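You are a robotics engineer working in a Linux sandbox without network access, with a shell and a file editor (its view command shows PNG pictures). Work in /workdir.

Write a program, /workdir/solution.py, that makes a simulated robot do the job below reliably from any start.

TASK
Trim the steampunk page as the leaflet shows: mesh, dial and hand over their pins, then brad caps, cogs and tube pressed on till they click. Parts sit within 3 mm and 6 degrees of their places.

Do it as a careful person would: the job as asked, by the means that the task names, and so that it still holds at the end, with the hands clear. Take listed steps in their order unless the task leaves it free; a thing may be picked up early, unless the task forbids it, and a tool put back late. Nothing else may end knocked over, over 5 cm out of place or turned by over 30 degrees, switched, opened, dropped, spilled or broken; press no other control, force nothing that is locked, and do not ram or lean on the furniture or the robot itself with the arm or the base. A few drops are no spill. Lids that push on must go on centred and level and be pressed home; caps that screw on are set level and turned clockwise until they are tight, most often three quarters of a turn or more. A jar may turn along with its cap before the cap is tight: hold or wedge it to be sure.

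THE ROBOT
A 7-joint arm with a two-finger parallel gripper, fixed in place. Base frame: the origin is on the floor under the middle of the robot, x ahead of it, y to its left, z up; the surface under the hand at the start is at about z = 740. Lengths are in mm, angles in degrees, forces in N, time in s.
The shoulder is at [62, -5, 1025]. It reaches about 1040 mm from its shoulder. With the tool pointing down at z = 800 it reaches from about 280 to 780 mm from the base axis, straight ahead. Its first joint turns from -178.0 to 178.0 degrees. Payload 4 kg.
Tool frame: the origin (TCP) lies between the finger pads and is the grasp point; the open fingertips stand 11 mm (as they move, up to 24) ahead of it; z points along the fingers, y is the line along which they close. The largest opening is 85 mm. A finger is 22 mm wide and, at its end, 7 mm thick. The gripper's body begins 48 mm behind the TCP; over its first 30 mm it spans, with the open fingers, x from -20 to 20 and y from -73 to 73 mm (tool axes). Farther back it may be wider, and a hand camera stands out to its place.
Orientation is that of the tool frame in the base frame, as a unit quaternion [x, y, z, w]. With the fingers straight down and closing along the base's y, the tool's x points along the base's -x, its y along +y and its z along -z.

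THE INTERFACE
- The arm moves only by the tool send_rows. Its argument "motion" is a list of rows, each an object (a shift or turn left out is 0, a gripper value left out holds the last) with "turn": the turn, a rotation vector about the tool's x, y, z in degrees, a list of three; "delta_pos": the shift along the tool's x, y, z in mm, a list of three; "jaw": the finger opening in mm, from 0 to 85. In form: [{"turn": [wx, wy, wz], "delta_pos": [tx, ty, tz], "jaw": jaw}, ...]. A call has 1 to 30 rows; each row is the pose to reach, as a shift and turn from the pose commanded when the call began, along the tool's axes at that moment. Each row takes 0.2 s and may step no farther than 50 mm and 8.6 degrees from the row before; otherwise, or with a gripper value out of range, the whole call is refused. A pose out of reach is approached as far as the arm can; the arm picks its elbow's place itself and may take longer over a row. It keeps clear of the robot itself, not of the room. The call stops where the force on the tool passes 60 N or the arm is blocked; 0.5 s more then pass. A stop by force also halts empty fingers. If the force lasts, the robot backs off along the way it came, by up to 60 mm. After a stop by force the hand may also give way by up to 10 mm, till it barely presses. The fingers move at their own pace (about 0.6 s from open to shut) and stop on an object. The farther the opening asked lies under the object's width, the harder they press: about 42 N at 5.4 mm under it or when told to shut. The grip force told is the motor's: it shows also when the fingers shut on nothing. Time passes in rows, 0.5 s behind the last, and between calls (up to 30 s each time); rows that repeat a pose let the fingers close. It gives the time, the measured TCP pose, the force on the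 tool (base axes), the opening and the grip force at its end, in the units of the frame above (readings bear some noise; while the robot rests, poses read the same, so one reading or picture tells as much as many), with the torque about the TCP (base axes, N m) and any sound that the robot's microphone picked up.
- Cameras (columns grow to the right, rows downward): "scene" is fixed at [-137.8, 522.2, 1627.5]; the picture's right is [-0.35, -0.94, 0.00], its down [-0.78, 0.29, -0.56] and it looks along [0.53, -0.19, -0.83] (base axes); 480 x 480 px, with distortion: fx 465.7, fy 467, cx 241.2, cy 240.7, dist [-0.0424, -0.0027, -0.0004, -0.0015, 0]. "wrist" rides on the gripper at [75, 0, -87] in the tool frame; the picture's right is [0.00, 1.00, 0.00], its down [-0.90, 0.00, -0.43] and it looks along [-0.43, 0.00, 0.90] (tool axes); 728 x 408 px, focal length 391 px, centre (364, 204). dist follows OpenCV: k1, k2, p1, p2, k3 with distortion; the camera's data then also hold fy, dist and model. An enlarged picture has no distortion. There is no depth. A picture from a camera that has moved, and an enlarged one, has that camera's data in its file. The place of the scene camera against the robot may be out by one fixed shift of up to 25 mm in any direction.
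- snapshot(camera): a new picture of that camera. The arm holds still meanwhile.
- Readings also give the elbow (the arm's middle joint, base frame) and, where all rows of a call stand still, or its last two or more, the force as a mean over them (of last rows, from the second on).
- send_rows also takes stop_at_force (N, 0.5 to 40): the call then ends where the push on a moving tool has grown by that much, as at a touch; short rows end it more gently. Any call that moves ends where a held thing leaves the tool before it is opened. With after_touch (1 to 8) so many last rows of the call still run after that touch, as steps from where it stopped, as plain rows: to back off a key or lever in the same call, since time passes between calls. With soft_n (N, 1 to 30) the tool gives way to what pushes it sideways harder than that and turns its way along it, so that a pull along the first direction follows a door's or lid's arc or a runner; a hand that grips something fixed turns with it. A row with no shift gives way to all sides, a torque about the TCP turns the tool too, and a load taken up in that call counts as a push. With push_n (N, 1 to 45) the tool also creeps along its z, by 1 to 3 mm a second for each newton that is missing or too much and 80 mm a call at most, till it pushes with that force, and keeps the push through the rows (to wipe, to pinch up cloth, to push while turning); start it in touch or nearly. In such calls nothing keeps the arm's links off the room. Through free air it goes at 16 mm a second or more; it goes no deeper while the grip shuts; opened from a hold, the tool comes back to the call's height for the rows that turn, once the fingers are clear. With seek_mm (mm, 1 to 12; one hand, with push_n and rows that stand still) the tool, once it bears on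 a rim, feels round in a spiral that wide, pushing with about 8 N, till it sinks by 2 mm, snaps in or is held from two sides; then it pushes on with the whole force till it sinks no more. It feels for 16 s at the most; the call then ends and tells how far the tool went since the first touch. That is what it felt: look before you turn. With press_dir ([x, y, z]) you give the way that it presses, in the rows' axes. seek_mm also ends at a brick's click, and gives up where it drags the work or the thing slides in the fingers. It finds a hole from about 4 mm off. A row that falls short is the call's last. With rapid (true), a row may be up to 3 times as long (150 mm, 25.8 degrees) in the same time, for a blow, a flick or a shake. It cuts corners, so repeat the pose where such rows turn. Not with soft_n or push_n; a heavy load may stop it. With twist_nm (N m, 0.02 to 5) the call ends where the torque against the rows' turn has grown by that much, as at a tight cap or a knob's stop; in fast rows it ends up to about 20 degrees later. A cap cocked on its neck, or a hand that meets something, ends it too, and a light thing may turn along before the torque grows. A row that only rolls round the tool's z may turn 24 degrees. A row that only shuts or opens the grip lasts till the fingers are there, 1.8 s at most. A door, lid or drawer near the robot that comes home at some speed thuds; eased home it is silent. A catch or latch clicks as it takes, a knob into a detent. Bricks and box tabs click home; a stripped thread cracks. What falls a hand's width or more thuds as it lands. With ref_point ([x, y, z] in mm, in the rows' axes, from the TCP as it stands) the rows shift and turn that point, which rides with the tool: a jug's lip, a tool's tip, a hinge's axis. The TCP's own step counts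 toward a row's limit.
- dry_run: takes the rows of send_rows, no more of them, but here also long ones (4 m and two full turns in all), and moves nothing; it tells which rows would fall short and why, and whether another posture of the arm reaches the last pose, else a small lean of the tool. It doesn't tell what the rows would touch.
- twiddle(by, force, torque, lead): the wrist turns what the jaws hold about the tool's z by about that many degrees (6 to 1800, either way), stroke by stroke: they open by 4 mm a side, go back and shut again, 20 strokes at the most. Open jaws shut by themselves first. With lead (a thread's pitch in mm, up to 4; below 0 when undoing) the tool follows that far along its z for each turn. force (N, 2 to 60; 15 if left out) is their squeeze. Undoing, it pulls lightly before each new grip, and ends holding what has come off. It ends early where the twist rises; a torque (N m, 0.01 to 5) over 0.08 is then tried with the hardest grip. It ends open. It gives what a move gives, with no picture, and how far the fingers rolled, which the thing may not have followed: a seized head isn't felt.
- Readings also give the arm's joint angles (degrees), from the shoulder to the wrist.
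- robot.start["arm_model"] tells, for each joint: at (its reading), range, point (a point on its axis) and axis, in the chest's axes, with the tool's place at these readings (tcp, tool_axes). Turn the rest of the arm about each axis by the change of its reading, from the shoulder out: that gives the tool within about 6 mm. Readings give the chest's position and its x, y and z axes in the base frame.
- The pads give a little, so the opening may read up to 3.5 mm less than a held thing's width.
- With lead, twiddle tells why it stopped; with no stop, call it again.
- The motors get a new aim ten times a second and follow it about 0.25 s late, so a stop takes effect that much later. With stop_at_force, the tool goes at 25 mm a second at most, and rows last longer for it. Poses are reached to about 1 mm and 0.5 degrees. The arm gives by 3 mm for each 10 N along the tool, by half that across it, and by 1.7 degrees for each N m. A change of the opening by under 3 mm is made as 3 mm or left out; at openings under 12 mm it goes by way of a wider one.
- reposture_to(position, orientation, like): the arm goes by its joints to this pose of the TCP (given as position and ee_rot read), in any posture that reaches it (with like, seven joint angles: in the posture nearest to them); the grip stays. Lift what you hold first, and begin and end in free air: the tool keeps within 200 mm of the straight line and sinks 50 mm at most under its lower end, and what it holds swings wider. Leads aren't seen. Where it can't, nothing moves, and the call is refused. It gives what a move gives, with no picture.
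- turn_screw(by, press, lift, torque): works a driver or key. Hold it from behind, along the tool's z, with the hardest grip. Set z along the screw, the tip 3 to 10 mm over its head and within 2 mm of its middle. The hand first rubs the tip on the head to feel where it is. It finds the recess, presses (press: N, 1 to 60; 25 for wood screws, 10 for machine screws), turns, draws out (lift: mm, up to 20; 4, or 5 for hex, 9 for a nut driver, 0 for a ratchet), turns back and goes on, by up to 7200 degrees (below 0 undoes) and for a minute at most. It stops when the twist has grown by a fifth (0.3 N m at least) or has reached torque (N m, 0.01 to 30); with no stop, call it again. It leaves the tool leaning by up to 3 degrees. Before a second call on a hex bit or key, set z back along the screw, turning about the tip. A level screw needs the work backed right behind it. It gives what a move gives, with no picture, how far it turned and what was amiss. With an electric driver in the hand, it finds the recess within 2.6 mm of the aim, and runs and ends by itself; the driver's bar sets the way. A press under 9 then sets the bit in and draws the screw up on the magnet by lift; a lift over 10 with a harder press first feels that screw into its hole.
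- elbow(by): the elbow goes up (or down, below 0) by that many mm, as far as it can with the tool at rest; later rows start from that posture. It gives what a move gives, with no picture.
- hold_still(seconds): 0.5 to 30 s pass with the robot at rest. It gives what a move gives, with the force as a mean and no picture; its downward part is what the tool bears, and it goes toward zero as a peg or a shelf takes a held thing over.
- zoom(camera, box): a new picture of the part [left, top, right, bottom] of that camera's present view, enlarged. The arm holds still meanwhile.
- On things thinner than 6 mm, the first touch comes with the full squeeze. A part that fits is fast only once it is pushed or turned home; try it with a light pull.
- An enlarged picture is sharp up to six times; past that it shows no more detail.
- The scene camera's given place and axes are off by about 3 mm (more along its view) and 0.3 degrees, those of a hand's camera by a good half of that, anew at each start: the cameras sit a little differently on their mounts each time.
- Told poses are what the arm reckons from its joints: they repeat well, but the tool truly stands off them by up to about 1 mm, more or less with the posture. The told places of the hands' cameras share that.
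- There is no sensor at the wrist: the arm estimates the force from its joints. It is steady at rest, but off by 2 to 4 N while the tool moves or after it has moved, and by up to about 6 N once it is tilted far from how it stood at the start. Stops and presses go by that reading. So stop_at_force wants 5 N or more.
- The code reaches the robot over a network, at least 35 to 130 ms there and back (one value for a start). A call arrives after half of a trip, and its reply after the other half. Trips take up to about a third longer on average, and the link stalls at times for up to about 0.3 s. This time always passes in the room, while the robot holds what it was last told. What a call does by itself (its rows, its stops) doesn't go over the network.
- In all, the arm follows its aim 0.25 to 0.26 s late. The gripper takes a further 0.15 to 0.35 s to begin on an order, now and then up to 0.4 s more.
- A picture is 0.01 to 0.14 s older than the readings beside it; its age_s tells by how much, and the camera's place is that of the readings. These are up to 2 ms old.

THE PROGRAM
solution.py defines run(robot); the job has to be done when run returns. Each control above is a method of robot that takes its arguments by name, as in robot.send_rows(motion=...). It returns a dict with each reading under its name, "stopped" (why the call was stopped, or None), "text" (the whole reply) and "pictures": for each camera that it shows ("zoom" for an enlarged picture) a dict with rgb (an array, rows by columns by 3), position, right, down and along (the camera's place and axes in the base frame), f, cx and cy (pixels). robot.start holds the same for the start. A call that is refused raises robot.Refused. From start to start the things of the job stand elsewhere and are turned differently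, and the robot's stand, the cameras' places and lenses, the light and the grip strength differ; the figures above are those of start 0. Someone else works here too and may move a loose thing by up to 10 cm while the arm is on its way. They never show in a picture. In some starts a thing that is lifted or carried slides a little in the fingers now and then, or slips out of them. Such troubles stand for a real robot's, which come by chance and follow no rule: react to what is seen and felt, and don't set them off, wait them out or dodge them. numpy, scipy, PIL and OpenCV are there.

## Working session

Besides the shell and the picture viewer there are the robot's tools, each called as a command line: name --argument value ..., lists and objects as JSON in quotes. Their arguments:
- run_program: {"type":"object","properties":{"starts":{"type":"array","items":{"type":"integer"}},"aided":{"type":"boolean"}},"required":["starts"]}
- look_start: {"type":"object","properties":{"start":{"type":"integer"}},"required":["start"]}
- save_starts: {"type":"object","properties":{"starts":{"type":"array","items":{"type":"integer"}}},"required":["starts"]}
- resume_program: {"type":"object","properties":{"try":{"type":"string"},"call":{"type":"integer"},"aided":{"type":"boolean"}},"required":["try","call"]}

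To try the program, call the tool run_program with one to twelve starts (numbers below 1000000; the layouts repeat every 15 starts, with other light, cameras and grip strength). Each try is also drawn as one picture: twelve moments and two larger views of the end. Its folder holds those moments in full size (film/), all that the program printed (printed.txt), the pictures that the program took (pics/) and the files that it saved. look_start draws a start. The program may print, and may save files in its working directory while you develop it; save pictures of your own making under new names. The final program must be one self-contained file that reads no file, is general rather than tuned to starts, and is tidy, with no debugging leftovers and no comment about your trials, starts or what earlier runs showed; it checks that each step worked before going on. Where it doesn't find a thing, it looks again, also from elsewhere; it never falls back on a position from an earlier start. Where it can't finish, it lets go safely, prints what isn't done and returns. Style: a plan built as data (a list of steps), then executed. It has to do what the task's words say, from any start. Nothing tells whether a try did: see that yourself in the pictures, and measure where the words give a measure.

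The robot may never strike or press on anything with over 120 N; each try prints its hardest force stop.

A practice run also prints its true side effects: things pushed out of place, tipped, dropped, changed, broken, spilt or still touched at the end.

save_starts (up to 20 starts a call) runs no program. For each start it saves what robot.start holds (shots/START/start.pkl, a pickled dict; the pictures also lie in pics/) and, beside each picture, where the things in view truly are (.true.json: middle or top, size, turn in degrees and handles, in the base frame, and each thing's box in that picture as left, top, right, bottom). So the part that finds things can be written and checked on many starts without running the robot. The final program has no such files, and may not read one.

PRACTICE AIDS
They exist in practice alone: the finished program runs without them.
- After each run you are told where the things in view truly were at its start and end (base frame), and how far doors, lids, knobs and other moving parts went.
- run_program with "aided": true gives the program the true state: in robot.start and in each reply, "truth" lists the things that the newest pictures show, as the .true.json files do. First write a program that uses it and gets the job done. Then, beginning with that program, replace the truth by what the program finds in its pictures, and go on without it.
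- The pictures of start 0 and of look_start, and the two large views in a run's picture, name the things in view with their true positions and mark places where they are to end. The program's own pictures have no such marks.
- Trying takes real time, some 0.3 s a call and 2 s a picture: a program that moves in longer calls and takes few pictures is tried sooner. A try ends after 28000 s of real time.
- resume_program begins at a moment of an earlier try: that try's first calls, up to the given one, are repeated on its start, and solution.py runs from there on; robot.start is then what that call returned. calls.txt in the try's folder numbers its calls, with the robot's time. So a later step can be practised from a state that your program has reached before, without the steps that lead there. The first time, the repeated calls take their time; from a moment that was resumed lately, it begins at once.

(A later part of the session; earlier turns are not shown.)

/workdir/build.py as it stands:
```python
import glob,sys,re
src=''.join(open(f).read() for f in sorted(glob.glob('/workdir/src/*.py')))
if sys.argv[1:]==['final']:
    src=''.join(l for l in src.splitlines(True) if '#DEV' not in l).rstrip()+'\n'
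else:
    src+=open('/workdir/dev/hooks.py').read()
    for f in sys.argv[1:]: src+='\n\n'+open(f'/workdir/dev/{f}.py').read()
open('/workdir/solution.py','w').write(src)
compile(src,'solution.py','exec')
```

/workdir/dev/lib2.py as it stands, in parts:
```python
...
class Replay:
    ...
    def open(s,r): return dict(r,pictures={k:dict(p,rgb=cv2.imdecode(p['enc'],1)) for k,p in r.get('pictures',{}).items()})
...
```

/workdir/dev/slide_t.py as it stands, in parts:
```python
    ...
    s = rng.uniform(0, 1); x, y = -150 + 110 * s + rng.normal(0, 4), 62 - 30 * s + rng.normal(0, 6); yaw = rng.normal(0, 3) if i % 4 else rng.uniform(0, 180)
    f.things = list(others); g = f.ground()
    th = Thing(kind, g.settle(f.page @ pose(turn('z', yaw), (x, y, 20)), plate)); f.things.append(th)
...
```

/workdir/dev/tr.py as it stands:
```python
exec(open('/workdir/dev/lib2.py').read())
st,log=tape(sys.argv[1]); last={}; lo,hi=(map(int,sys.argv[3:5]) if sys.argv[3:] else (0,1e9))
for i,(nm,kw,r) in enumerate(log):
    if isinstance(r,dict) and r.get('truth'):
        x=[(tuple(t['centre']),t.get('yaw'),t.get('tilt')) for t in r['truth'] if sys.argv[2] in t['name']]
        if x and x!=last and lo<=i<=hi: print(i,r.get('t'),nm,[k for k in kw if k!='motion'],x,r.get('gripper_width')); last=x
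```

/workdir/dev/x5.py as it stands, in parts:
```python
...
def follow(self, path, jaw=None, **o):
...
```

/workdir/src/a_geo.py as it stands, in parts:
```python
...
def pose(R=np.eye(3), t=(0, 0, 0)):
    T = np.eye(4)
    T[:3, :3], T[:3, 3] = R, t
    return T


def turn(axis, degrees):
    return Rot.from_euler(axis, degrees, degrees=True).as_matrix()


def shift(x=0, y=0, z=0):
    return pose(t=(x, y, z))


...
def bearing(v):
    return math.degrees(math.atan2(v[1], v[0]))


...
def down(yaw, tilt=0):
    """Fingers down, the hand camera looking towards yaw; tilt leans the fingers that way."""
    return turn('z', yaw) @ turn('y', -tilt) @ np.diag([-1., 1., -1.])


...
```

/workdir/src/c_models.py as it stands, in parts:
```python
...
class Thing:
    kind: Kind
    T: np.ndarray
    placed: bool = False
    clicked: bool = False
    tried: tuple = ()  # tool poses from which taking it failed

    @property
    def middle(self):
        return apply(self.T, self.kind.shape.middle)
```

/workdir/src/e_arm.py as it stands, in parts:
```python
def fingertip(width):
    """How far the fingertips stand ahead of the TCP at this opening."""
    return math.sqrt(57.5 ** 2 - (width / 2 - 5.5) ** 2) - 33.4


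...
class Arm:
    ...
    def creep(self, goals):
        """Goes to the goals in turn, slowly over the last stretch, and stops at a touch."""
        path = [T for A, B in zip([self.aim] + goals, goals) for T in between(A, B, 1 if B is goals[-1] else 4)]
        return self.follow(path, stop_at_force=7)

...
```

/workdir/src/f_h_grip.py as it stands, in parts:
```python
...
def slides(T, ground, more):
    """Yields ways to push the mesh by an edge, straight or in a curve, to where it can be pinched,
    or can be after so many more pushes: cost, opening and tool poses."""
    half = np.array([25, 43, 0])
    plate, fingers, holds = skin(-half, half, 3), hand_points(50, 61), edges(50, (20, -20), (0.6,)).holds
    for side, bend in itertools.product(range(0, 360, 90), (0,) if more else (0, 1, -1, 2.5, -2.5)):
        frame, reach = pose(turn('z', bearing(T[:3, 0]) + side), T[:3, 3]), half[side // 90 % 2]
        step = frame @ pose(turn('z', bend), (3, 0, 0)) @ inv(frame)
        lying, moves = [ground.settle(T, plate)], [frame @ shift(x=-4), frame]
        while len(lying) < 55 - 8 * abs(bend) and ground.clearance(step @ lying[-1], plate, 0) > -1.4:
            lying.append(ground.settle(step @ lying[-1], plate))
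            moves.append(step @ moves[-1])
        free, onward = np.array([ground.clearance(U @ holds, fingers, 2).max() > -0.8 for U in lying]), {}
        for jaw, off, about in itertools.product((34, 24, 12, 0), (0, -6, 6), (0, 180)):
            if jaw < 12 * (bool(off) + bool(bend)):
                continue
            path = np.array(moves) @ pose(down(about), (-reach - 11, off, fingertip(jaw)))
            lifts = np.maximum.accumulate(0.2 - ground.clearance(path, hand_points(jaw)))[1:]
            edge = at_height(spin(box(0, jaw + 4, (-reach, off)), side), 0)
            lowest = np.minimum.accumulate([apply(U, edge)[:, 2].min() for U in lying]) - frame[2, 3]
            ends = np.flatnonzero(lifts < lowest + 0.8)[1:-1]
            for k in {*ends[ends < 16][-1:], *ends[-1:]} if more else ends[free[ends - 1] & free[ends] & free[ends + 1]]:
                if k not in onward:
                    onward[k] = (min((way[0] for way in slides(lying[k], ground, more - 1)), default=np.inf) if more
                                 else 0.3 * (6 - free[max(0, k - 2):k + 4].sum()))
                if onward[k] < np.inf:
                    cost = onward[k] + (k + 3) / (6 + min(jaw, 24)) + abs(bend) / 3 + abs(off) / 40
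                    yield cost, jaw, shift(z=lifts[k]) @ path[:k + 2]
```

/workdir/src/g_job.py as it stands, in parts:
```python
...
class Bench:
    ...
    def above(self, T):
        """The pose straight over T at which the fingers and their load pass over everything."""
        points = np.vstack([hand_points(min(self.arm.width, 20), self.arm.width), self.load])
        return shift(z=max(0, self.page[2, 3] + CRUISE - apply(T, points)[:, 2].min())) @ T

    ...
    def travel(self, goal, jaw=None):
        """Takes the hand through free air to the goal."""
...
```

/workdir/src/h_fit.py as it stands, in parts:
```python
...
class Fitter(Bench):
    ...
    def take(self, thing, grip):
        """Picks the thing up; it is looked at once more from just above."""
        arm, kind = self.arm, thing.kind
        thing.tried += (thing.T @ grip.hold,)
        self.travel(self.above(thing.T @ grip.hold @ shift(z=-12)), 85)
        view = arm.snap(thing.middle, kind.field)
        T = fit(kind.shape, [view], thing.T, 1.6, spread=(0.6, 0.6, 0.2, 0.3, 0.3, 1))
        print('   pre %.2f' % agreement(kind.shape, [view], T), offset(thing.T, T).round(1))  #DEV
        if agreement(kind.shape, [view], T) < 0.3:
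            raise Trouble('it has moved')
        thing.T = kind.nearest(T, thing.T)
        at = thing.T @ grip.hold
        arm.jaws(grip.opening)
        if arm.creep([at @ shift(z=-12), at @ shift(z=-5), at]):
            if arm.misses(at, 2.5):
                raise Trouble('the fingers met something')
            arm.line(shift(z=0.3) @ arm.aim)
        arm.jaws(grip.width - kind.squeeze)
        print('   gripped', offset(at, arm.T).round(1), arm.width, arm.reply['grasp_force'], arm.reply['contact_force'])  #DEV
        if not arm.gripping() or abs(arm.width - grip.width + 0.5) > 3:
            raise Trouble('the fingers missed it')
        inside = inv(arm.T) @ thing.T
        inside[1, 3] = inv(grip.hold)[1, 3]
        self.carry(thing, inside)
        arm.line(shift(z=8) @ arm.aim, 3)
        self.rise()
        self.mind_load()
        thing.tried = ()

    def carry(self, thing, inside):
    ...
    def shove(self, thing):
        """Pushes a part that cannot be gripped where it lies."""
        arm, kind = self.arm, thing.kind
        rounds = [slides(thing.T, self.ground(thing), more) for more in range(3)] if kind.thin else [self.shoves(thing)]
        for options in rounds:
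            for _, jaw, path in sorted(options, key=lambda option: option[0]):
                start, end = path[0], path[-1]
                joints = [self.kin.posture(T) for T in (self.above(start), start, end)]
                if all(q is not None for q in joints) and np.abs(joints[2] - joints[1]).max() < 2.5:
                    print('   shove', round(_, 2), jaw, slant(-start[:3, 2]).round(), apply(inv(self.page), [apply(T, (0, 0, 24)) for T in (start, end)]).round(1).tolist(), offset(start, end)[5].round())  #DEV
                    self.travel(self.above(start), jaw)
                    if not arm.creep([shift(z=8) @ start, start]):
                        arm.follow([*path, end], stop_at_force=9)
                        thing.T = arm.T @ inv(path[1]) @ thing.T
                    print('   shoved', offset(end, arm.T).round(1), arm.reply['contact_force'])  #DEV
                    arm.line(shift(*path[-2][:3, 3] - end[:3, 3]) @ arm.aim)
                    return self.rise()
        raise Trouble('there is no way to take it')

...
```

```bash
cd /workdir && python - <<'EOF'
def sub(path, old, new):
    s = open(path).read()
    assert s.count(old) == 1, (path, old, s.count(old))
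    open(path, 'w').write(s.replace(old, new))
sub('src/f_h_grip.py', "for U in lying]) - frame[2, 3]", "for U in [T] + lying])[1:] - frame[2, 3]")
sub('src/c_models.py', "    tried: tuple = ()  # tool poses from which taking it failed\n", "    tried: tuple = ()  # tool poses from which taking it failed\n    pushed: tuple = ()  # places from which it has been pushed\n")
sub('src/h_fit.py', """                start, end = path[0], path[-1]
                joints =""", """                start, end = path[0], path[-1]
                if any(norm(start[:3, 3] - place) < 9 for place in thing.pushed):
                    continue
                joints =""")
sub('src/h_fit.py', """                    self.travel(self.above(start), jaw)
                    if not arm.creep([shift(z=8) @ start, start]):
                        arm.follow([*path""", """                    self.travel(self.above(start), jaw)
                    thing.pushed += (start[:3, 3],)
                    if not arm.creep([shift(z=8) @ start, start]):
                        arm.follow([*path""")
sub('src/h_fit.py', "        thing.tried = ()\n", "        thing.tried = thing.pushed = ()\n")
EOF
python build.py main x5; sed -n '/def shove(self/,/def upright_tool/p' src/h_fit.py
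```

```text
    def shove(self, thing):
        """Pushes a part that cannot be gripped where it lies."""
        arm, kind = self.arm, thing.kind
        rounds = [slides(thing.T, self.ground(thing), more) for more in range(3)] if kind.thin else [self.shoves(thing)]
        for options in rounds:
            for _, jaw, path in sorted(options, key=lambda option: option[0]):
                start, end = path[0], path[-1]
                if any(norm(start[:3, 3] - place) < 9 for place in thing.pushed):
                    continue
                joints = [self.kin.posture(T) for T in (self.above(start), start, end)]
                if all(q is not None for q in joints) and np.abs(joints[2] - joints[1]).max() < 2.5:
                    print('   shove', round(_, 2), jaw, slant(-start[:3, 2]).round(), apply(inv(self.page), [apply(T, (0, 0, 24)) for T in (start, end)]).round(1).tolist(), offset(start, end)[5].round())  #DEV
                    self.travel(self.above(start), jaw)
                    thing.pushed += (start[:3, 3],)
                    if not arm.creep([shift(z=8) @ start, start]):
                        arm.follow([*path, end], stop_at_force=9)
                        thing.T = arm.T @ inv(path[1]) @ thing.T
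                    print('   shoved', offset(end, arm.T).round(1), arm.reply['contact_force'])  #DEV
                    arm.line(shift(*path[-2][:3, 3] - end[:3, 3]) @ arm.aim)
                    return self.rise()
        raise Trouble('there is no way to take it')

    def fetch(self, place):
        """Gets a part for the place into the fingers; one that lies awkwardly is first moved to
        somewhere better. Returns the part and the grip, which is None if it lies on its place."""
        kind, seat = self.kinds[place.part], self.seat(place)
        for _ in range(5):
            thing = self.find(kind)
            off = offset(seat, kind.nearest(thing.T, seat))
            if norm(off[:3]) < 1.8 and norm(off[3:]) < 3.5:
                return thing, None
            seats = [(seat @ S, norm(offset(thing.T, seat @ S)[3:]) / 900 * kind.thin, 3.5) for S in kind.same]
            ground = self.ground(thing)
            grip = choose_grip(thing, seats, ground, self.kin, 5)
            spare = None if grip else choose_grip(thing, self.spare_seats(thing), ground, self.kin, 9)
            if spare:
                self.take(thing, spare)
                self.put_aside(spare.seat)
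            elif grip := grip or choose_grip(thing, seats, ground, self.kin, 9):
                self.take(thing, grip)
                return thing, grip
            else:
                self.shove(thing)
        raise Trouble('there is no way to take it')

    def upright_tool(self, tip, yaw):
```

run_program --starts '[52,43,41]' --aided true

```text
start 52: the program ran to its end; ended at 306 s after 153 calls; force stops 0; side effects: none; picture: runs/035_start52/film.png
truly, at the start (base frame, mm): stiffened mesh patch middle [237.0, 576.0, 758.0], turned -45.0 degrees; pocket watch dial middle [612.0, 268.0, 751.0], turned -128.0 degrees; red watch hand middle [570.0, 355.0, 753.0], turned 101.0 degrees; silver brad cap middle [387.0, 164.0, 755.0], turned -107.0 degrees; silver brad cap middle [403.0, 212.0, 755.0], turned 11.0 degrees; silver brad cap middle [354.0, 273.0, 755.0], turned 137.0 degrees; large page cog middle [60.0, 448.0, 755.0], turned 162.0 degrees; middle page cog middle [31.0, 563.0, 756.0], turned 9.0 degrees; small page cog middle [143.0, 601.0, 756.0], turned -9.0 degrees; teal glitter tube middle [138.0, 705.0, 747.0], turned -126.0 degrees; mesh-printed board page middle [308.0, 414.0, 763.0], turned -45.0 degrees; page project board middle [308.0, 414.0, 748.0], turned -45.0 degrees; page leaflet middle [497.0, 673.0, 873.0], turned -51.0 degrees
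truly, at the end (base frame, mm): stiffened mesh patch middle [297.0, 475.0, 754.0], turned -45.0 degrees; pocket watch dial middle [612.0, 268.0, 751.0], turned -128.0 degrees; red watch hand middle [570.0, 355.0, 753.0], turned 101.0 degrees; silver brad cap middle [387.0, 164.0, 755.0], turned -107.0 degrees; silver brad cap middle [403.0, 212.0, 755.0], turned 11.0 degrees; silver brad cap middle [354.0, 273.0, 755.0], turned 137.0 degrees; large page cog middle [60.0, 448.0, 755.0], turned 162.0 degrees; middle page cog middle [31.0, 563.0, 756.0], turned 9.0 degrees; small page cog middle [143.0, 601.0, 756.0], turned -9.0 degrees; teal glitter tube middle [138.0, 705.0, 747.0], turned -126.0 degrees; mesh-printed board page middle [308.0, 414.0, 763.0], turned -45.0 degrees; page project board middle [308.0, 414.0, 748.0], turned -45.0 degrees; page leaflet middle [497.0, 673.0, 873.0], turned -51.0 degrees

start 43: the program ran to its end; ended at 664 s after 234 calls; force stops 0; side effects: none; picture: runs/035_start43/film.png
truly, at the start (base frame, mm): stiffened mesh patch middle [237.0, 718.0, 758.0], turned -45.0 degrees; pocket watch dial middle [509.0, 454.0, 753.0], turned 36.0 degrees; red watch hand middle [604.0, 473.0, 744.0], turned -57.0 degrees; silver brad cap middle [402.0, 296.0, 755.0], turned -166.0 degrees; silver brad cap middle [407.0, 465.0, 755.0], turned -155.0 degrees; silver brad cap middle [192.0, 438.0, 746.0], turned 146.0 degrees; large page cog middle [90.0, 557.0, 754.0], turned 62.0 degrees; middle page cog middle [134.0, 663.0, 756.0], turned 81.0 degrees; small page cog middle [149.0, 598.0, 756.0], turned -67.0 degrees; teal glitter tube middle [107.0, 824.0, 747.0], turned 62.0 degrees; mesh-printed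 board page middle [308.0, 555.0, 763.0], turned -45.0 degrees; page project board middle [308.0, 555.0, 748.0], turned -45.0 degrees
truly, at the end (base frame, mm): stiffened mesh patch middle [241.0, 581.0, 760.0], turned -40.0 degrees; pocket watch dial middle [509.0, 454.0, 753.0], turned 36.0 degrees; silver brad cap middle [402.0, 296.0, 755.0], turned -166.0 degrees; silver brad cap middle [407.0, 465.0, 755.0], turned -155.0 degrees; silver brad cap middle [192.0, 438.0, 746.0], turned 146.0 degrees; large page cog middle [90.0, 557.0, 754.0], turned 62.0 degrees; middle page cog middle [134.0, 663.0, 756.0], turned 81.0 degrees; small page cog middle [149.0, 598.0, 756.0], turned -67.0 degrees; teal glitter tube middle [107.0, 824.0, 747.0], turned 62.0 degrees; mesh-printed board page middle [308.0, 555.0, 763.0], turned -45.0 degrees; page project board middle [308.0, 555.0, 748.0], turned -45.0 degrees; page leaflet middle [592.0, 733.0, 873.0], turned -38.0 degrees

start 41: the program ran to its end; ended at 290 s after 147 calls; force stops 0; side effects: none; picture: runs/035_start41/film.png
truly, at the start (base frame, mm): stiffened mesh patch middle [525.0, 240.0, 758.0], turned -90.0 degrees; pocket watch dial middle [573.0, -217.0, 753.0], turned 157.0 degrees; red watch hand middle [619.0, 90.0, 745.0], turned -67.0 degrees; silver brad cap middle [477.0, -41.0, 755.0], turned 100.0 degrees; silver brad cap middle [284.0, -51.0, 747.0], turned 75.0 degrees; silver brad cap middle [301.0, 32.0, 746.0], turned 57.0 degrees; large page cog middle [434.0, 398.0, 753.0], turned -9.0 degrees; middle page cog middle [368.0, 357.0, 756.0], turned 87.0 degrees; small page cog middle [303.0, 343.0, 752.0], turned 104.0 degrees; teal glitter tube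 middle [603.0, 359.0, 756.0], turned 53.0 degrees; mesh-printed board page middle [460.0, 75.0, 763.0], turned -90.0 degrees; page project board middle [460.0, 75.0, 748.0], turned -90.0 degrees; page leaflet middle [787.0, 74.0, 873.0], turned -80.0 degrees
truly, at the end (base frame, mm): stiffened mesh patch middle [495.0, 125.0, 754.0], turned -90.0 degrees; pocket watch dial middle [573.0, -217.0, 753.0], turned 157.0 degrees; red watch hand middle [619.0, 90.0, 745.0], turned -67.0 degrees; silver brad cap middle [477.0, -41.0, 755.0], turned 100.0 degrees; silver brad cap middle [284.0, -51.0, 747.0], turned 75.0 degrees; silver brad cap middle [301.0, 32.0, 746.0], turned 57.0 degrees; large page cog middle [434.0, 398.0, 753.0], turned -9.0 degrees; middle page cog middle [368.0, 357.0, 756.0], turned 87.0 degrees; small page cog middle [303.0, 343.0, 752.0], turned 104.0 degrees; teal glitter tube middle [603.0, 359.0, 756.0], turned 53.0 degrees; mesh-printed board page middle [460.0, 75.0, 763.0], turned -90.0 degrees; page project board middle [460.0, 75.0, 748.0], turned -90.0 degrees; page leaflet middle [787.0, 74.0, 873.0], turned -80.0 degrees
```

```bash
cd /workdir && for s in 52 41; do echo "#### $s"; grep "LANDED\|FITTED\|Stopped\|TROUBLE" runs/035_start$s/log.txt | grep -v slipped | tr '\n' ' '; echo; done; echo "#### 43"; grep -v "seen\|hunch\|elbow\|calibrated\| pre \| travel \| page 0\|grip cost [59].00\|DROP\|slipped out" runs/035_start43/log.txt | cut -c1-130 | head -50
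```

```text
#### 52
LANDED [-87. 45. 4.] 0 7 LANDED [-56. 40. 9.] 0 20 LANDED [-47. 35. 7.] 178 7 LANDED [-50. 36. 1.] 0 0 TROUBLE the hand did not get there FITTED 
#### 41
LANDED [-99. 48. 5.] 0 0 LANDED [-59. 37. 9.] 1 17 LANDED [-57. 45. 7.] 178 9 LANDED [-50. 35. 1.] 0 0 FITTED 
#### 43
 close mesh 0.80 [-165.4 64.3 4.4] tilt 0
 grip cost 2.13 ((20.0), (20.0), (61), ([ -0. , -10.3, 0.9]), (4.3), (-2.9))
 gripped [ 0.7 -0.3 -0.9 0.2 0.1 -0. ] 50.0 21.9 [-0.3, 0.4, 2.4]
LANDED [-135. 58. 2.] 178 13
 close mesh 0.50 [-135.7 57.9 2.2] tilt 12
 close mesh 0.78 [-135.6 57.8 2.5] tilt 14
 shove 1.43 12 0.0 [[-132.1, -0.4, -3.6], [-129.7, 63.5, -3.7]] 0.0
 ! stopped in row 15: the force on the tool changed by as much [-1.5, 1.1, 0.7]
 shoved [31.1 -0.4 -0.1 0. 0.5 -0.5] [-1.5, 1.1, 0.7]
 close mesh 0.75 [-130.9 86.1 1.7] tilt 11
 shove 0.93 12 0.0 [[-127.0, 28.0, -3.6], [-125.8, 64.9, -3.7]] 0.0
 shoved [ 0.6 0. -0.2 -0. 0.1 0.2] [-1.4, 1.4, 1.9]
 close mesh 0.66 [-127.2 118.5 0.2] tilt 8
 grip cost 2.95 ((12.0), (20.0), (61), ([-0. , 0.7, 2. ]), (-1.0), (-1.8))
 gripped [-0.3 0. -0.3 -0. -0. 0. ] 50.0 22.0 [0.7, 1.3, 1.1]
LANDED [-75. 63. 7.] 178 7
 close mesh 0.80 [-75.8 62.4 7.9] tilt 7
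 grip cost 3.19 ((21.0), (20.0), (61), ([ -0. , -43.3, 2. ]), (4.8), (-1.8))
 gripped [-0. 0.3 0.5 0.1 -0.1 -0.1] 50.0 21.6 [-0.4, 0.8, 0.5]
LANDED [-57. 46. 6.] 1 9
 close mesh 0.78 [-56.7 45.5 7.5] tilt 9
 grip cost 2.15 ((9.0), (0.0), (61), ([ 0. , -22. , -2.9]), (5.0), (-2.9))
 gripped [ 0.2 -0.3 0.1 -0. 0. -0.1] 50.0 21.8 [-0.6, 2.2, 0.8]
LANDED [-59. 38. 7.] 0 17
 close mesh 0.78 [-60.1 37.8 9. ] tilt 17
 shove 0.82 34 0.0 [[-53.7, 95.8, -0.8], [-59.3, 71.2, -0.8]] -7.0
 shoved [ 0.5 0.1 -0.4 -0.1 0.2 0.2] [0.4, 0.7, 1.0]
 close mesh 0.77 [-66.3 16. 7.5] tilt 15
 shove 1.9 12 0.0 [[-70.2, 73.8, 1.5], [-66.7, 25.0, 1.6]] -0.0
 shoved [ 0.3 -0.3 0.1 0.1 0. -0.2] [-0.7, 2.2, 0.7]
 close mesh 0.75 [-66.1 -29. 7. ] tilt 14
TROUBLE there is no way to take it
 close mesh 0.78 [-66.3 -29. 6.6] tilt 14
 shove 0.72 24 0.0 [[-67.8, -87.3, -0.0], [-65.5, -71.4, -0.0]] -4.0
 shoved [-0.4 -0. -0.3 -0. 0.3 0.1] [-1.2, 0.1, 2.7]
 close mesh 0.49 [-65.7 -16.1 7.4] tilt 14
 close mesh 0.80 [-65.7 -17.5 6.9] tilt 14
TROUBLE there is no way to take it
 close mesh 0.75 [-65.8 -17.3 6.8] tilt 14
 shove 2.07 24 0.0 [[-70.7, 40.4, -0.0], [-69.3, 24.5, -0.0]] 0.0
 shoved [ 0.5 0.2 -0. -0.1 -0. 0.2] [0.2, 2.3, 0.3]
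 close mesh 0.76 [-66.1 -29. 6.5] tilt 14
TROUBLE there is no way to take it
 close mesh 0.75 [-66.2 -29.2 6.5] tilt 14
TROUBLE there is no way to take it
 close mesh 0.76 [-66.5 -29.2 6.8] tilt 14
TROUBLE there is no way to take it
 close mesh 0.74 [-66.2 -29.2 6.7] tilt 14
TROUBLE there is no way to take it
 close mesh 0.76 [-66.3 -29.3 6.2] tilt 14
```

```bash
cd /workdir && grep -B6 -A3 "did not get there" runs/035_start52/log.txt | cut -c1-200; python - <<'EOF'
def sub(path, old, new):
    s = open(path).read()
    assert s.count(old) == 1, (path, old, s.count(old))
    open(path, 'w').write(s.replace(old, new))
sub('src/f_h_grip.py', "(0,) if more else (0, 1, -1, 2.5, -2.5)):", "(0,) if more else (0, 1, -1, 2, -2)):")
sub('src/f_h_grip.py', """        frame, reach = pose(turn('z', bearing(T[:3, 0]) + side), T[:3, 3]), half[side // 90 % 2]
""", """        reach = half[side // 90 % 2]
        frame = pose(turn('z', bearing(T[:3, 0]) + side), T[:3, 3]) @ shift(x=-reach)
""")
sub('src/f_h_grip.py', "pose(down(about), (-reach - 11, off, fingertip(jaw)))", "pose(down(about), (-11, off, fingertip(jaw)))")
s = open('dev/slide_t.py').read()
s = s.replace("    f.things = list(others)", "    if sys.argv[4:]: x, y, yaw = rng.uniform(-69, -56), rng.uniform(-45, 110), rng.normal(0, 3)\n    f.things = list(others)")
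open('dev/slide_t.py', 'w').write(s)
EOF
(OMP_NUM_THREADS=1 timeout 560 python dev/slide_t.py 7 5 30 pin > /tmp/s1.txt 2>&1 &) ; OMP_NUM_THREADS=1 timeout 560 python dev/slide_t.py 2 4 36 > /tmp/s2.txt 2>&1; sleep 10; cat /tmp/s1.txt | sed 's/depth/d/; s/ (\([0-9.]*\)s)//; s/slide/S/g' | sort -t',' -k2 -n | cut -c1-190; tail -1 /tmp/s2.txt
```

```text
 gauge 0.87 [ 0.2 -0.1 -0. ] [ 0.2 0.3 -0.2]
 page 0.87 [-0.4 0.3 -0.2 0. 0. 0.1]
 down [-0.2 0.4 3.3] [-0.3, 1.7, -0.1]
DROP 3 of 10 [-16. 27. 70.]
LANDED [-50. 36. 1.] 0 0
 travel [ 19. -40.4 4.8 0.2 -1.3 7.9] [ 21. 5. 27. -5. -24. 7. 7.] dropped
TROUBLE the hand did not get there
 check 0.80 [-0.3 0.6 -0.2] [-0. 0.1 0.2] [-0.5 0.3 -0.1] [0.68 0.8 ]
FITTED
(-68,-42) yaw 6 tilt 8 z 10.1 | GRIP y 0 lean 0 d -1.8
(-60,-36) yaw -2 tilt 14 z 10.0 | GRIP y 0 lean 0 d -2.9
(-68,-22) yaw 3 tilt 8 z 6.7 | GRIP y 23 lean 20 d -2.9
(-57,-14) yaw 6 tilt 18 z 8.0 | S 0 34 0.2 -> [-56. -23.   7.] -0 (0.0+1.2s) | GRIP y 11 lean 0 d -2.9
(-58,-10) yaw -1 tilt 18 z 8.0 | S 0 34 0.2 -> [-58. -22.   7.] -0 (0.0+1.1s) | GRIP y 11 lean 0 d -2.9
(-62,-8) yaw -1 tilt 16 z 7.1 | S 0 34 0.6 -> [-63. -23.   7.] 0 (0.0+1.1s) | GRIP y 22 lean 0 d -2.9
0.9666666666666667
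(-57,9) yaw -3 tilt 18 z 8.0 | S 0 34 0.4 -> [-59. -21.   7.] 0 (0.0+1.3s) | GRIP y 11 lean 0 d -2.9
(-57,12) yaw -2 tilt 9 z 8.1 | GRIP y -22 lean 0 d -2.9
(-68,14) yaw -2 tilt 9 z 6.8 | GRIP y -23 lean 20 d -1.8
(-57,17) yaw -3 tilt 9 z 7.4 | GRIP y -22 lean 0 d -2.9
(-58,17) yaw -3 tilt 9 z 7.4 | GRIP y -22 lean 0 d -2.9
(-69,20) yaw -0 tilt 14 z 5.8 | S 0 34 1.0 -> [-58.  52.   7.] 11 (0.0+1.2s) | GRIP y 11 lean 0 d -2.9
(-66,22) yaw 5 tilt 16 z 7.1 | S 0 34 0.9 -> [-59.  52.   7.] 10 (0.0+1.1s) | GRIP y 11 lean 0 d -2.9
(-62,23) yaw -3 tilt 11 z 6.8 | S 0 34 0.8 -> [-60.  17.   7.] -4 (0.0+1.0s) | GRIP y -22 lean 0 d -2.9
(-65,24) yaw 3 tilt 8 z 6.6 | GRIP y -33 lean 0 d -2.9
(-60,25) yaw 2 tilt 9 z 6.7 | GRIP y -11 lean 0 d -2.9
(-60,27) yaw -2 tilt 18 z 8.0 | S 0 34 0.5 -> [-58.  18.   7.] -3 (0.0+1.5s) | GRIP y -22 lean 0 d -2.9
(-57,29) yaw -1 tilt 20 z 8.5 | S 0 34 0.6 -> [-54.  18.   7.] -4 (0.0+1.1s) | GRIP y -11 lean 0 d -2.9
(-67,37) yaw 0 tilt 15 z 6.5 | S 0 34 0.6 -> [-67.  70.   6.] 0 (0.0+1.1s) | GRIP y 43 lean 20 d -0.6
(-60,38) yaw -2 tilt 18 z 8.0 | S 0 34 0.6 -> [-55.  53.   7.] 5 (0.0+1.6s) | GRIP y 22 lean 0 d -2.9
(-62,42) yaw -2 tilt 16 z 7.1 | S 0 34 0.7 -> [-59.  51.   7.] 3 (0.0+1.4s) | GRIP y 11 lean 0 d -2.9
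(-64,47) yaw -3 tilt 9 z 6.7 | GRIP y 11 lean 0 d -2.9
(-66,60) yaw 0 tilt 15 z 6.5 | S 0 34 0.3 -> [-67.  69.   6.] -0 (0.0+1.2s) | S 0 34 0.3 -> [-67.  75.   6.] -0 (0.0+1.2s) | S 0 34 0.2 -> [-67.  81.   6.] -0 (0.0+1.5s) | S 0 34 0.2 -> [-67
(-64,65) yaw 6 tilt 15 z 6.8 | S 0 34 0.4 -> [-67.  91.   7.] 0 (0.0+1.4s) | GRIP y 21 lean 20 d -1.8
(-64,79) yaw -1 tilt 15 z 6.8 | S 0 34 0.3 -> [-64. 100.   6.] -0 (0.0+1.5s) | GRIP y 10 lean 20 d -1.8
(-67,83) yaw 1 tilt 15 z 6.5 | S 0 34 0.2 -> [-67.  89.   6.] 0 (0.0+1.5s) | S 0 34 0.2 -> [-67.  95.   6.] 0 (0.0+1.5s) | GRIP y 21 lean 20 d -0.6
(-63,84) yaw 1 tilt 16 z 7.1 | S 0 34 0.3 -> [-63. 105.   6.] -0 (0.0+1.5s) | GRIP y 10 lean 20 d -0.6
(-61,101) yaw -4 tilt 12 z 6.4 | GRIP y 43 lean 20 d -1.8
(-61,107) yaw -1 tilt 12 z 6.2 | GRIP y 43 lean 20 d -1.8
(-67,109) yaw -7 tilt 9 z 6.0 | GRIP y 0 lean 0 d -1.8
1.0
```

```bash
cd /workdir && python build.py main x3
```

```text
(no output)
```

run_program --starts '[55,43,52]' --aided true

```text
start 55: the program ran to its end; ended at 1347 s after 740 calls; force stops 0; side effects: none; picture: runs/036_start55/film.png
truly, at the start (base frame, mm): stiffened mesh patch middle [525.0, 340.0, 758.0], turned -90.0 degrees; pocket watch dial middle [609.0, -12.0, 752.0], turned -14.0 degrees; red watch hand middle [575.0, -110.0, 753.0], turned -114.0 degrees; silver brad cap middle [334.0, -57.0, 755.0], turned -107.0 degrees; silver brad cap middle [435.0, 30.0, 755.0], turned -115.0 degrees; silver brad cap middle [395.0, 29.0, 755.0], turned -4.0 degrees; large page cog middle [431.0, 460.0, 756.0], turned 2.0 degrees; middle page cog middle [359.0, 477.0, 756.0], turned -54.0 degrees; small page cog middle [362.0, 389.0, 756.0], turned -179.0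 degrees; teal glitter tube middle [561.0, 462.0, 756.0], turned -19.0 degrees; mesh-printed board page middle [460.0, 175.0, 763.0], turned -90.0 degrees; page project board middle [460.0, 175.0, 748.0], turned -90.0 degrees; page leaflet middle [804.0, 188.0, 873.0], turned -84.0 degrees
truly, at the end (base frame, mm): stiffened mesh patch middle [496.0, 224.0, 754.0], turned -90.0 degrees; pocket watch dial middle [530.0, 134.0, 757.0], turned -90.0 degrees; red watch hand middle [527.0, 127.0, 765.0], turned -60.0 degrees; silver brad cap middle [459.0, 225.0, 761.0], turned 148.0 degrees; silver brad cap middle [522.0, 135.0, 775.0], turned -127.0 degrees; silver brad cap middle [531.0, 225.0, 761.0], turned 174.0 degrees; large page cog middle [390.0, 125.0, 762.0], turned -30.0 degrees; middle page cog middle [424.0, 159.0, 762.0], turned -90.0 degrees; small page cog middle [444.0, 130.0, 762.0], turned -170.0 degrees; teal glitter tube middle [372.0, 221.0, 764.0], turned -90.0 degrees; mesh-printed board page middle [460.0, 175.0, 763.0], turned -90.0 degrees; page project board middle [460.0, 175.0, 748.0], turned -90.0 degrees; page leaflet middle [804.0, 188.0, 873.0], turned -84.0 degrees

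start 43: the program ran to its end; ended at 1203 s after 683 calls; force stops 0; side effects: none; picture: runs/036_start43/film.png
truly, at the start (base frame, mm): stiffened mesh patch middle [237.0, 718.0, 758.0], turned -45.0 degrees; pocket watch dial middle [509.0, 454.0, 753.0], turned 36.0 degrees; red watch hand middle [604.0, 473.0, 744.0], turned -57.0 degrees; silver brad cap middle [402.0, 296.0, 755.0], turned -166.0 degrees; silver brad cap middle [407.0, 465.0, 755.0], turned -155.0 degrees; silver brad cap middle [192.0, 438.0, 746.0], turned 146.0 degrees; large page cog middle [90.0, 557.0, 754.0], turned 62.0 degrees; middle page cog middle [134.0, 663.0, 756.0], turned 81.0 degrees; small page cog middle [149.0, 598.0, 756.0], turned -67.0 degrees; teal glitter tube middle [107.0, 824.0, 747.0], turned 62.0 degrees; mesh-printed board page middle [308.0, 555.0, 763.0], turned -45.0 degrees; page project board middle [308.0, 555.0, 748.0], turned -45.0 degrees
truly, at the end (base frame, mm): stiffened mesh patch middle [298.0, 616.0, 754.0], turned -45.0 degrees; pocket watch dial middle [385.0, 576.0, 757.0], turned -45.0 degrees; red watch hand middle [388.0, 569.0, 765.0], turned -13.0 degrees; silver brad cap middle [272.0, 590.0, 761.0], turned 154.0 degrees; silver brad cap middle [380.0, 571.0, 775.0], turned 143.0 degrees; silver brad cap middle [323.0, 641.0, 761.0], turned 108.0 degrees; large page cog middle [293.0, 471.0, 762.0], turned 15.0 degrees; middle page cog middle [293.0, 518.0, 762.0], turned -45.0 degrees; small page cog middle [327.0, 512.0, 762.0], turned -125.0 degrees; teal glitter tube middle [213.0, 526.0, 764.0], turned -45.0 degrees; mesh-printed board page middle [308.0, 556.0, 763.0], turned -45.0 degrees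; page project board middle [308.0, 555.0, 748.0], turned -45.0 degrees; page leaflet middle [592.0, 733.0, 873.0], turned -38.0 degrees

start 52: the program ran to its end; ended at 457 s after 148 calls; force stops 0; side effects: none; picture: runs/036_start52/film.png
truly, at the start (base frame, mm): stiffened mesh patch middle [237.0, 576.0, 758.0], turned -45.0 degrees; pocket watch dial middle [612.0, 268.0, 751.0], turned -128.0 degrees; red watch hand middle [570.0, 355.0, 753.0], turned 101.0 degrees; silver brad cap middle [387.0, 164.0, 755.0], turned -107.0 degrees; silver brad cap middle [403.0, 212.0, 755.0], turned 11.0 degrees; silver brad cap middle [354.0, 273.0, 755.0], turned 137.0 degrees; large page cog middle [60.0, 448.0, 755.0], turned 162.0 degrees; middle page cog middle [31.0, 563.0, 756.0], turned 9.0 degrees; small page cog middle [143.0, 601.0, 756.0], turned -9.0 degrees; teal glitter tube middle [138.0, 705.0, 747.0], turned -126.0 degrees; mesh-printed board page middle [308.0, 414.0, 763.0], turned -45.0 degrees; page project board middle [308.0, 414.0, 748.0], turned -45.0 degrees; page leaflet middle [497.0, 673.0, 873.0], turned -51.0 degrees
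truly, at the end (base frame, mm): stiffened mesh patch middle [244.0, 536.0, 755.0], turned -40.0 degrees; pocket watch dial middle [612.0, 268.0, 751.0], turned -128.0 degrees; red watch hand middle [570.0, 355.0, 753.0], turned 101.0 degrees; silver brad cap middle [388.0, 164.0, 755.0], turned -107.0 degrees; silver brad cap middle [403.0, 212.0, 755.0], turned 11.0 degrees; silver brad cap middle [354.0, 273.0, 755.0], turned 137.0 degrees; large page cog middle [60.0, 448.0, 755.0], turned 162.0 degrees; middle page cog middle [31.0, 563.0, 756.0], turned 9.0 degrees; small page cog middle [143.0, 601.0, 756.0], turned -9.0 degrees; teal glitter tube middle [138.0, 705.0, 747.0], turned -126.0 degrees; mesh-printed board page middle [308.0, 414.0, 763.0], turned -45.0 degrees; page project board middle [308.0, 414.0, 748.0], turned -45.0 degrees; page leaflet middle [497.0, 673.0, 873.0], turned -51.0 degrees
```

```bash
cd /workdir && for s in 55 43; do grep "TROUBLE\|Stopped\|Not done\|trimmed\|hunch\|shove " runs/036_start$s/log.txt | grep -v "slipped out" | cut -c1-120; done; echo "### 52"; grep -v "seen\|elbow\|calibrated\| pre \| travel \| page 0\|grip cost [59].00" runs/036_start52/log.txt | cut -c1-150 | head -40; python dev/tr.py 036_start52 'mesh patch' | head -20
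```

```text
 shove 0.57 34 0.0 [[-149.5, 54.5, -4.8], [-133.4, 54.3, -4.8]] 4.0
 shove 0.17 34 0.0 [[-90.0, -7.0, -0.9], [-90.5, 3.0, -0.9]] 0.0
 shove 0.6 34 0.0 [[-91.1, 116.0, -0.9], [-90.6, 97.0, -0.9]] 5.0
TROUBLE the fingers met something
The page is trimmed.
 shove 1.48 12 0.0 [[-122.9, -4.0, -3.5], [-120.7, 63.0, -3.7]] 0.0
The page is trimmed.
### 52
== attach mesh 33.1 4
 close mesh 0.88 [-165.1 64.6 5.2] tilt 0
 grip cost 1.59 ((0.0), (0.0), (61), ([ 0. , 0. , -2.9]), (5.1), (-2.9))
 gripped [ 0.6 0.1 -0.4 0.2 -0.1 -0.1] 50.1 17.1 [-1.5, 2.5, 0.9]
DROP row 0 of 4
TROUBLE it slipped out of the fingers
 close mesh 0.79 [-134. 55.4 2.5] tilt 13
 shove 1.07 34 0.0 [[-136.6, -2.6, -4.8], [-135.7, 28.6, -4.8]] -18.0
 shoved [ 0.4 -0.3 0. -0.1 0.2 0. ] [-1.9, 1.6, -0.6]
 close mesh 0.75 [-134.3 86.8 1.7] tilt 12
 shove 0.72 12 0.0 [[-129.1, 29.0, -3.7], [-132.3, 62.9, -3.7]] 0.0
 ! stopped in row 6: the force on the tool changed by as much a [-0.8, 0.2, 0.1]
 shoved [28.7 0.4 0.2 0. 0.3 -0. ] [-0.8, 0.2, 0.1]
 close mesh 0.77 [-134.7 87.9 2.2] tilt 12
 shove 1.07 34 0.0 [[-140.2, 145.6, -4.8], [-137.7, 114.6, -4.8]] 18.0
 shoved [ 0.4 0.3 0.1 -0.1 -0. -0.2] [-1.8, 1.7, -1.4]
 close mesh 0.63 [-134.5 56.2 2. ] tilt 12
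 shove 1.51 12 0.0 [[-125.8, 113.9, -3.7], [-128.4, 61.9, -3.6]] -0.0
 shoved [ 0.4 -0.1 0.2 -0.1 -0. 0.1] [0.4, 3.5, -0.5]
 close mesh 0.78 [-130.8 8.3 1.6] tilt 11
 shove 0.97 34 0.0 [[-134.1, -49.6, -4.8], [-132.2, -27.5, -4.8]] -12.0
 shoved [ 0.1 0.7 -0.2 -0.1 -0.1 -0. ] [-2.6, 2.0, 1.3]
TROUBLE there is no way to take it
 close mesh 0.78 [-129.6 29.2 1.4] tilt 11
 shove 0.87 24 0.0 [[-127.9, -28.8, -4.0], [-130.9, 14.1, -4.0]] -13.0
 ! stopped in row 10: the force on the tool changed by as much [-3.3, 1.7, 0.5]
 shoved [27.1 4.7 -0.1 0.2 0.5 6.5] [-3.3, 1.7, 0.5]
 close mesh 0.78 [-131.7 41.6 2. ] tilt 11
 shove 0.8 24 0.0 [[-127.8, -16.3, -4.0], [-131.2, 20.6, -4.0]] -11.0
 ! stopped in row 5: the force on the tool changed by as much a [-1.2, 2.2, 1.2]
 shoved [32.3 6. 0.1 0.1 0.1 9.5] [-1.2, 2.2, 1.2]
 close mesh 0.78 [-131.6 41.8 1.7] tilt 11
TROUBLE there is no way to take it
 close mesh 0.78 [-131.5 41.7 1.5] tilt 11
TROUBLE there is no way to take it
 close mesh 0.78 [-131.6 41.6 1.5] tilt 11
TROUBLE there is no way to take it
 close mesh 0.78 [-131.8 41.8 1.9] tilt 11
 shove 1.17 12 0.0 [[-130.8, 100.0, -3.7], [-130.2, 93.1, -3.7]] 0.0
 shoved [ 4.8 0.6 -0.3 0.2 0.7 0.2] [2.6, 9.1, -2.5]
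0 None snapshot ['camera'] [((237.0, 576.0, 758.0), -45.0, 0)] None
37 73.2 send_rows [] [((237.0, 576.0, 766.0), -45.0, 0)] 50.1
38 74.6 send_rows [] [((237.0, 576.0, 802.0), -45.0, 0)] 50.1
39 76.0 send_rows [] [((252.0, 548.0, 755.0), -47.0, 12)] 54.0
58 115.9 send_rows ['stop_at_force'] [((274.0, 570.0, 755.0), -40.0, 12)] 34.5
67 137.1 send_rows ['stop_at_force'] [((275.0, 571.0, 755.0), -40.0, 12)] 11.6
76 162.2 send_rows ['stop_at_force'] [((253.0, 549.0, 755.0), -48.0, 13)] 34.5
85 184.9 send_rows ['stop_at_force'] [((221.0, 512.0, 755.0), -48.0, 11)] 12.0
95 211.9 send_rows ['stop_at_force'] [((237.0, 526.0, 755.0), -43.0, 11)] 34.5
104 233.5 send_rows ['stop_at_force'] [((244.0, 536.0, 755.0), -41.0, 11)] 24.1
113 254.4 send_rows ['stop_at_force'] [((244.0, 537.0, 755.0), -40.0, 12)] 24.4
137 386.4 send_rows [] [((244.0, 536.0, 755.0), -40.0, 12)] 12.0
```

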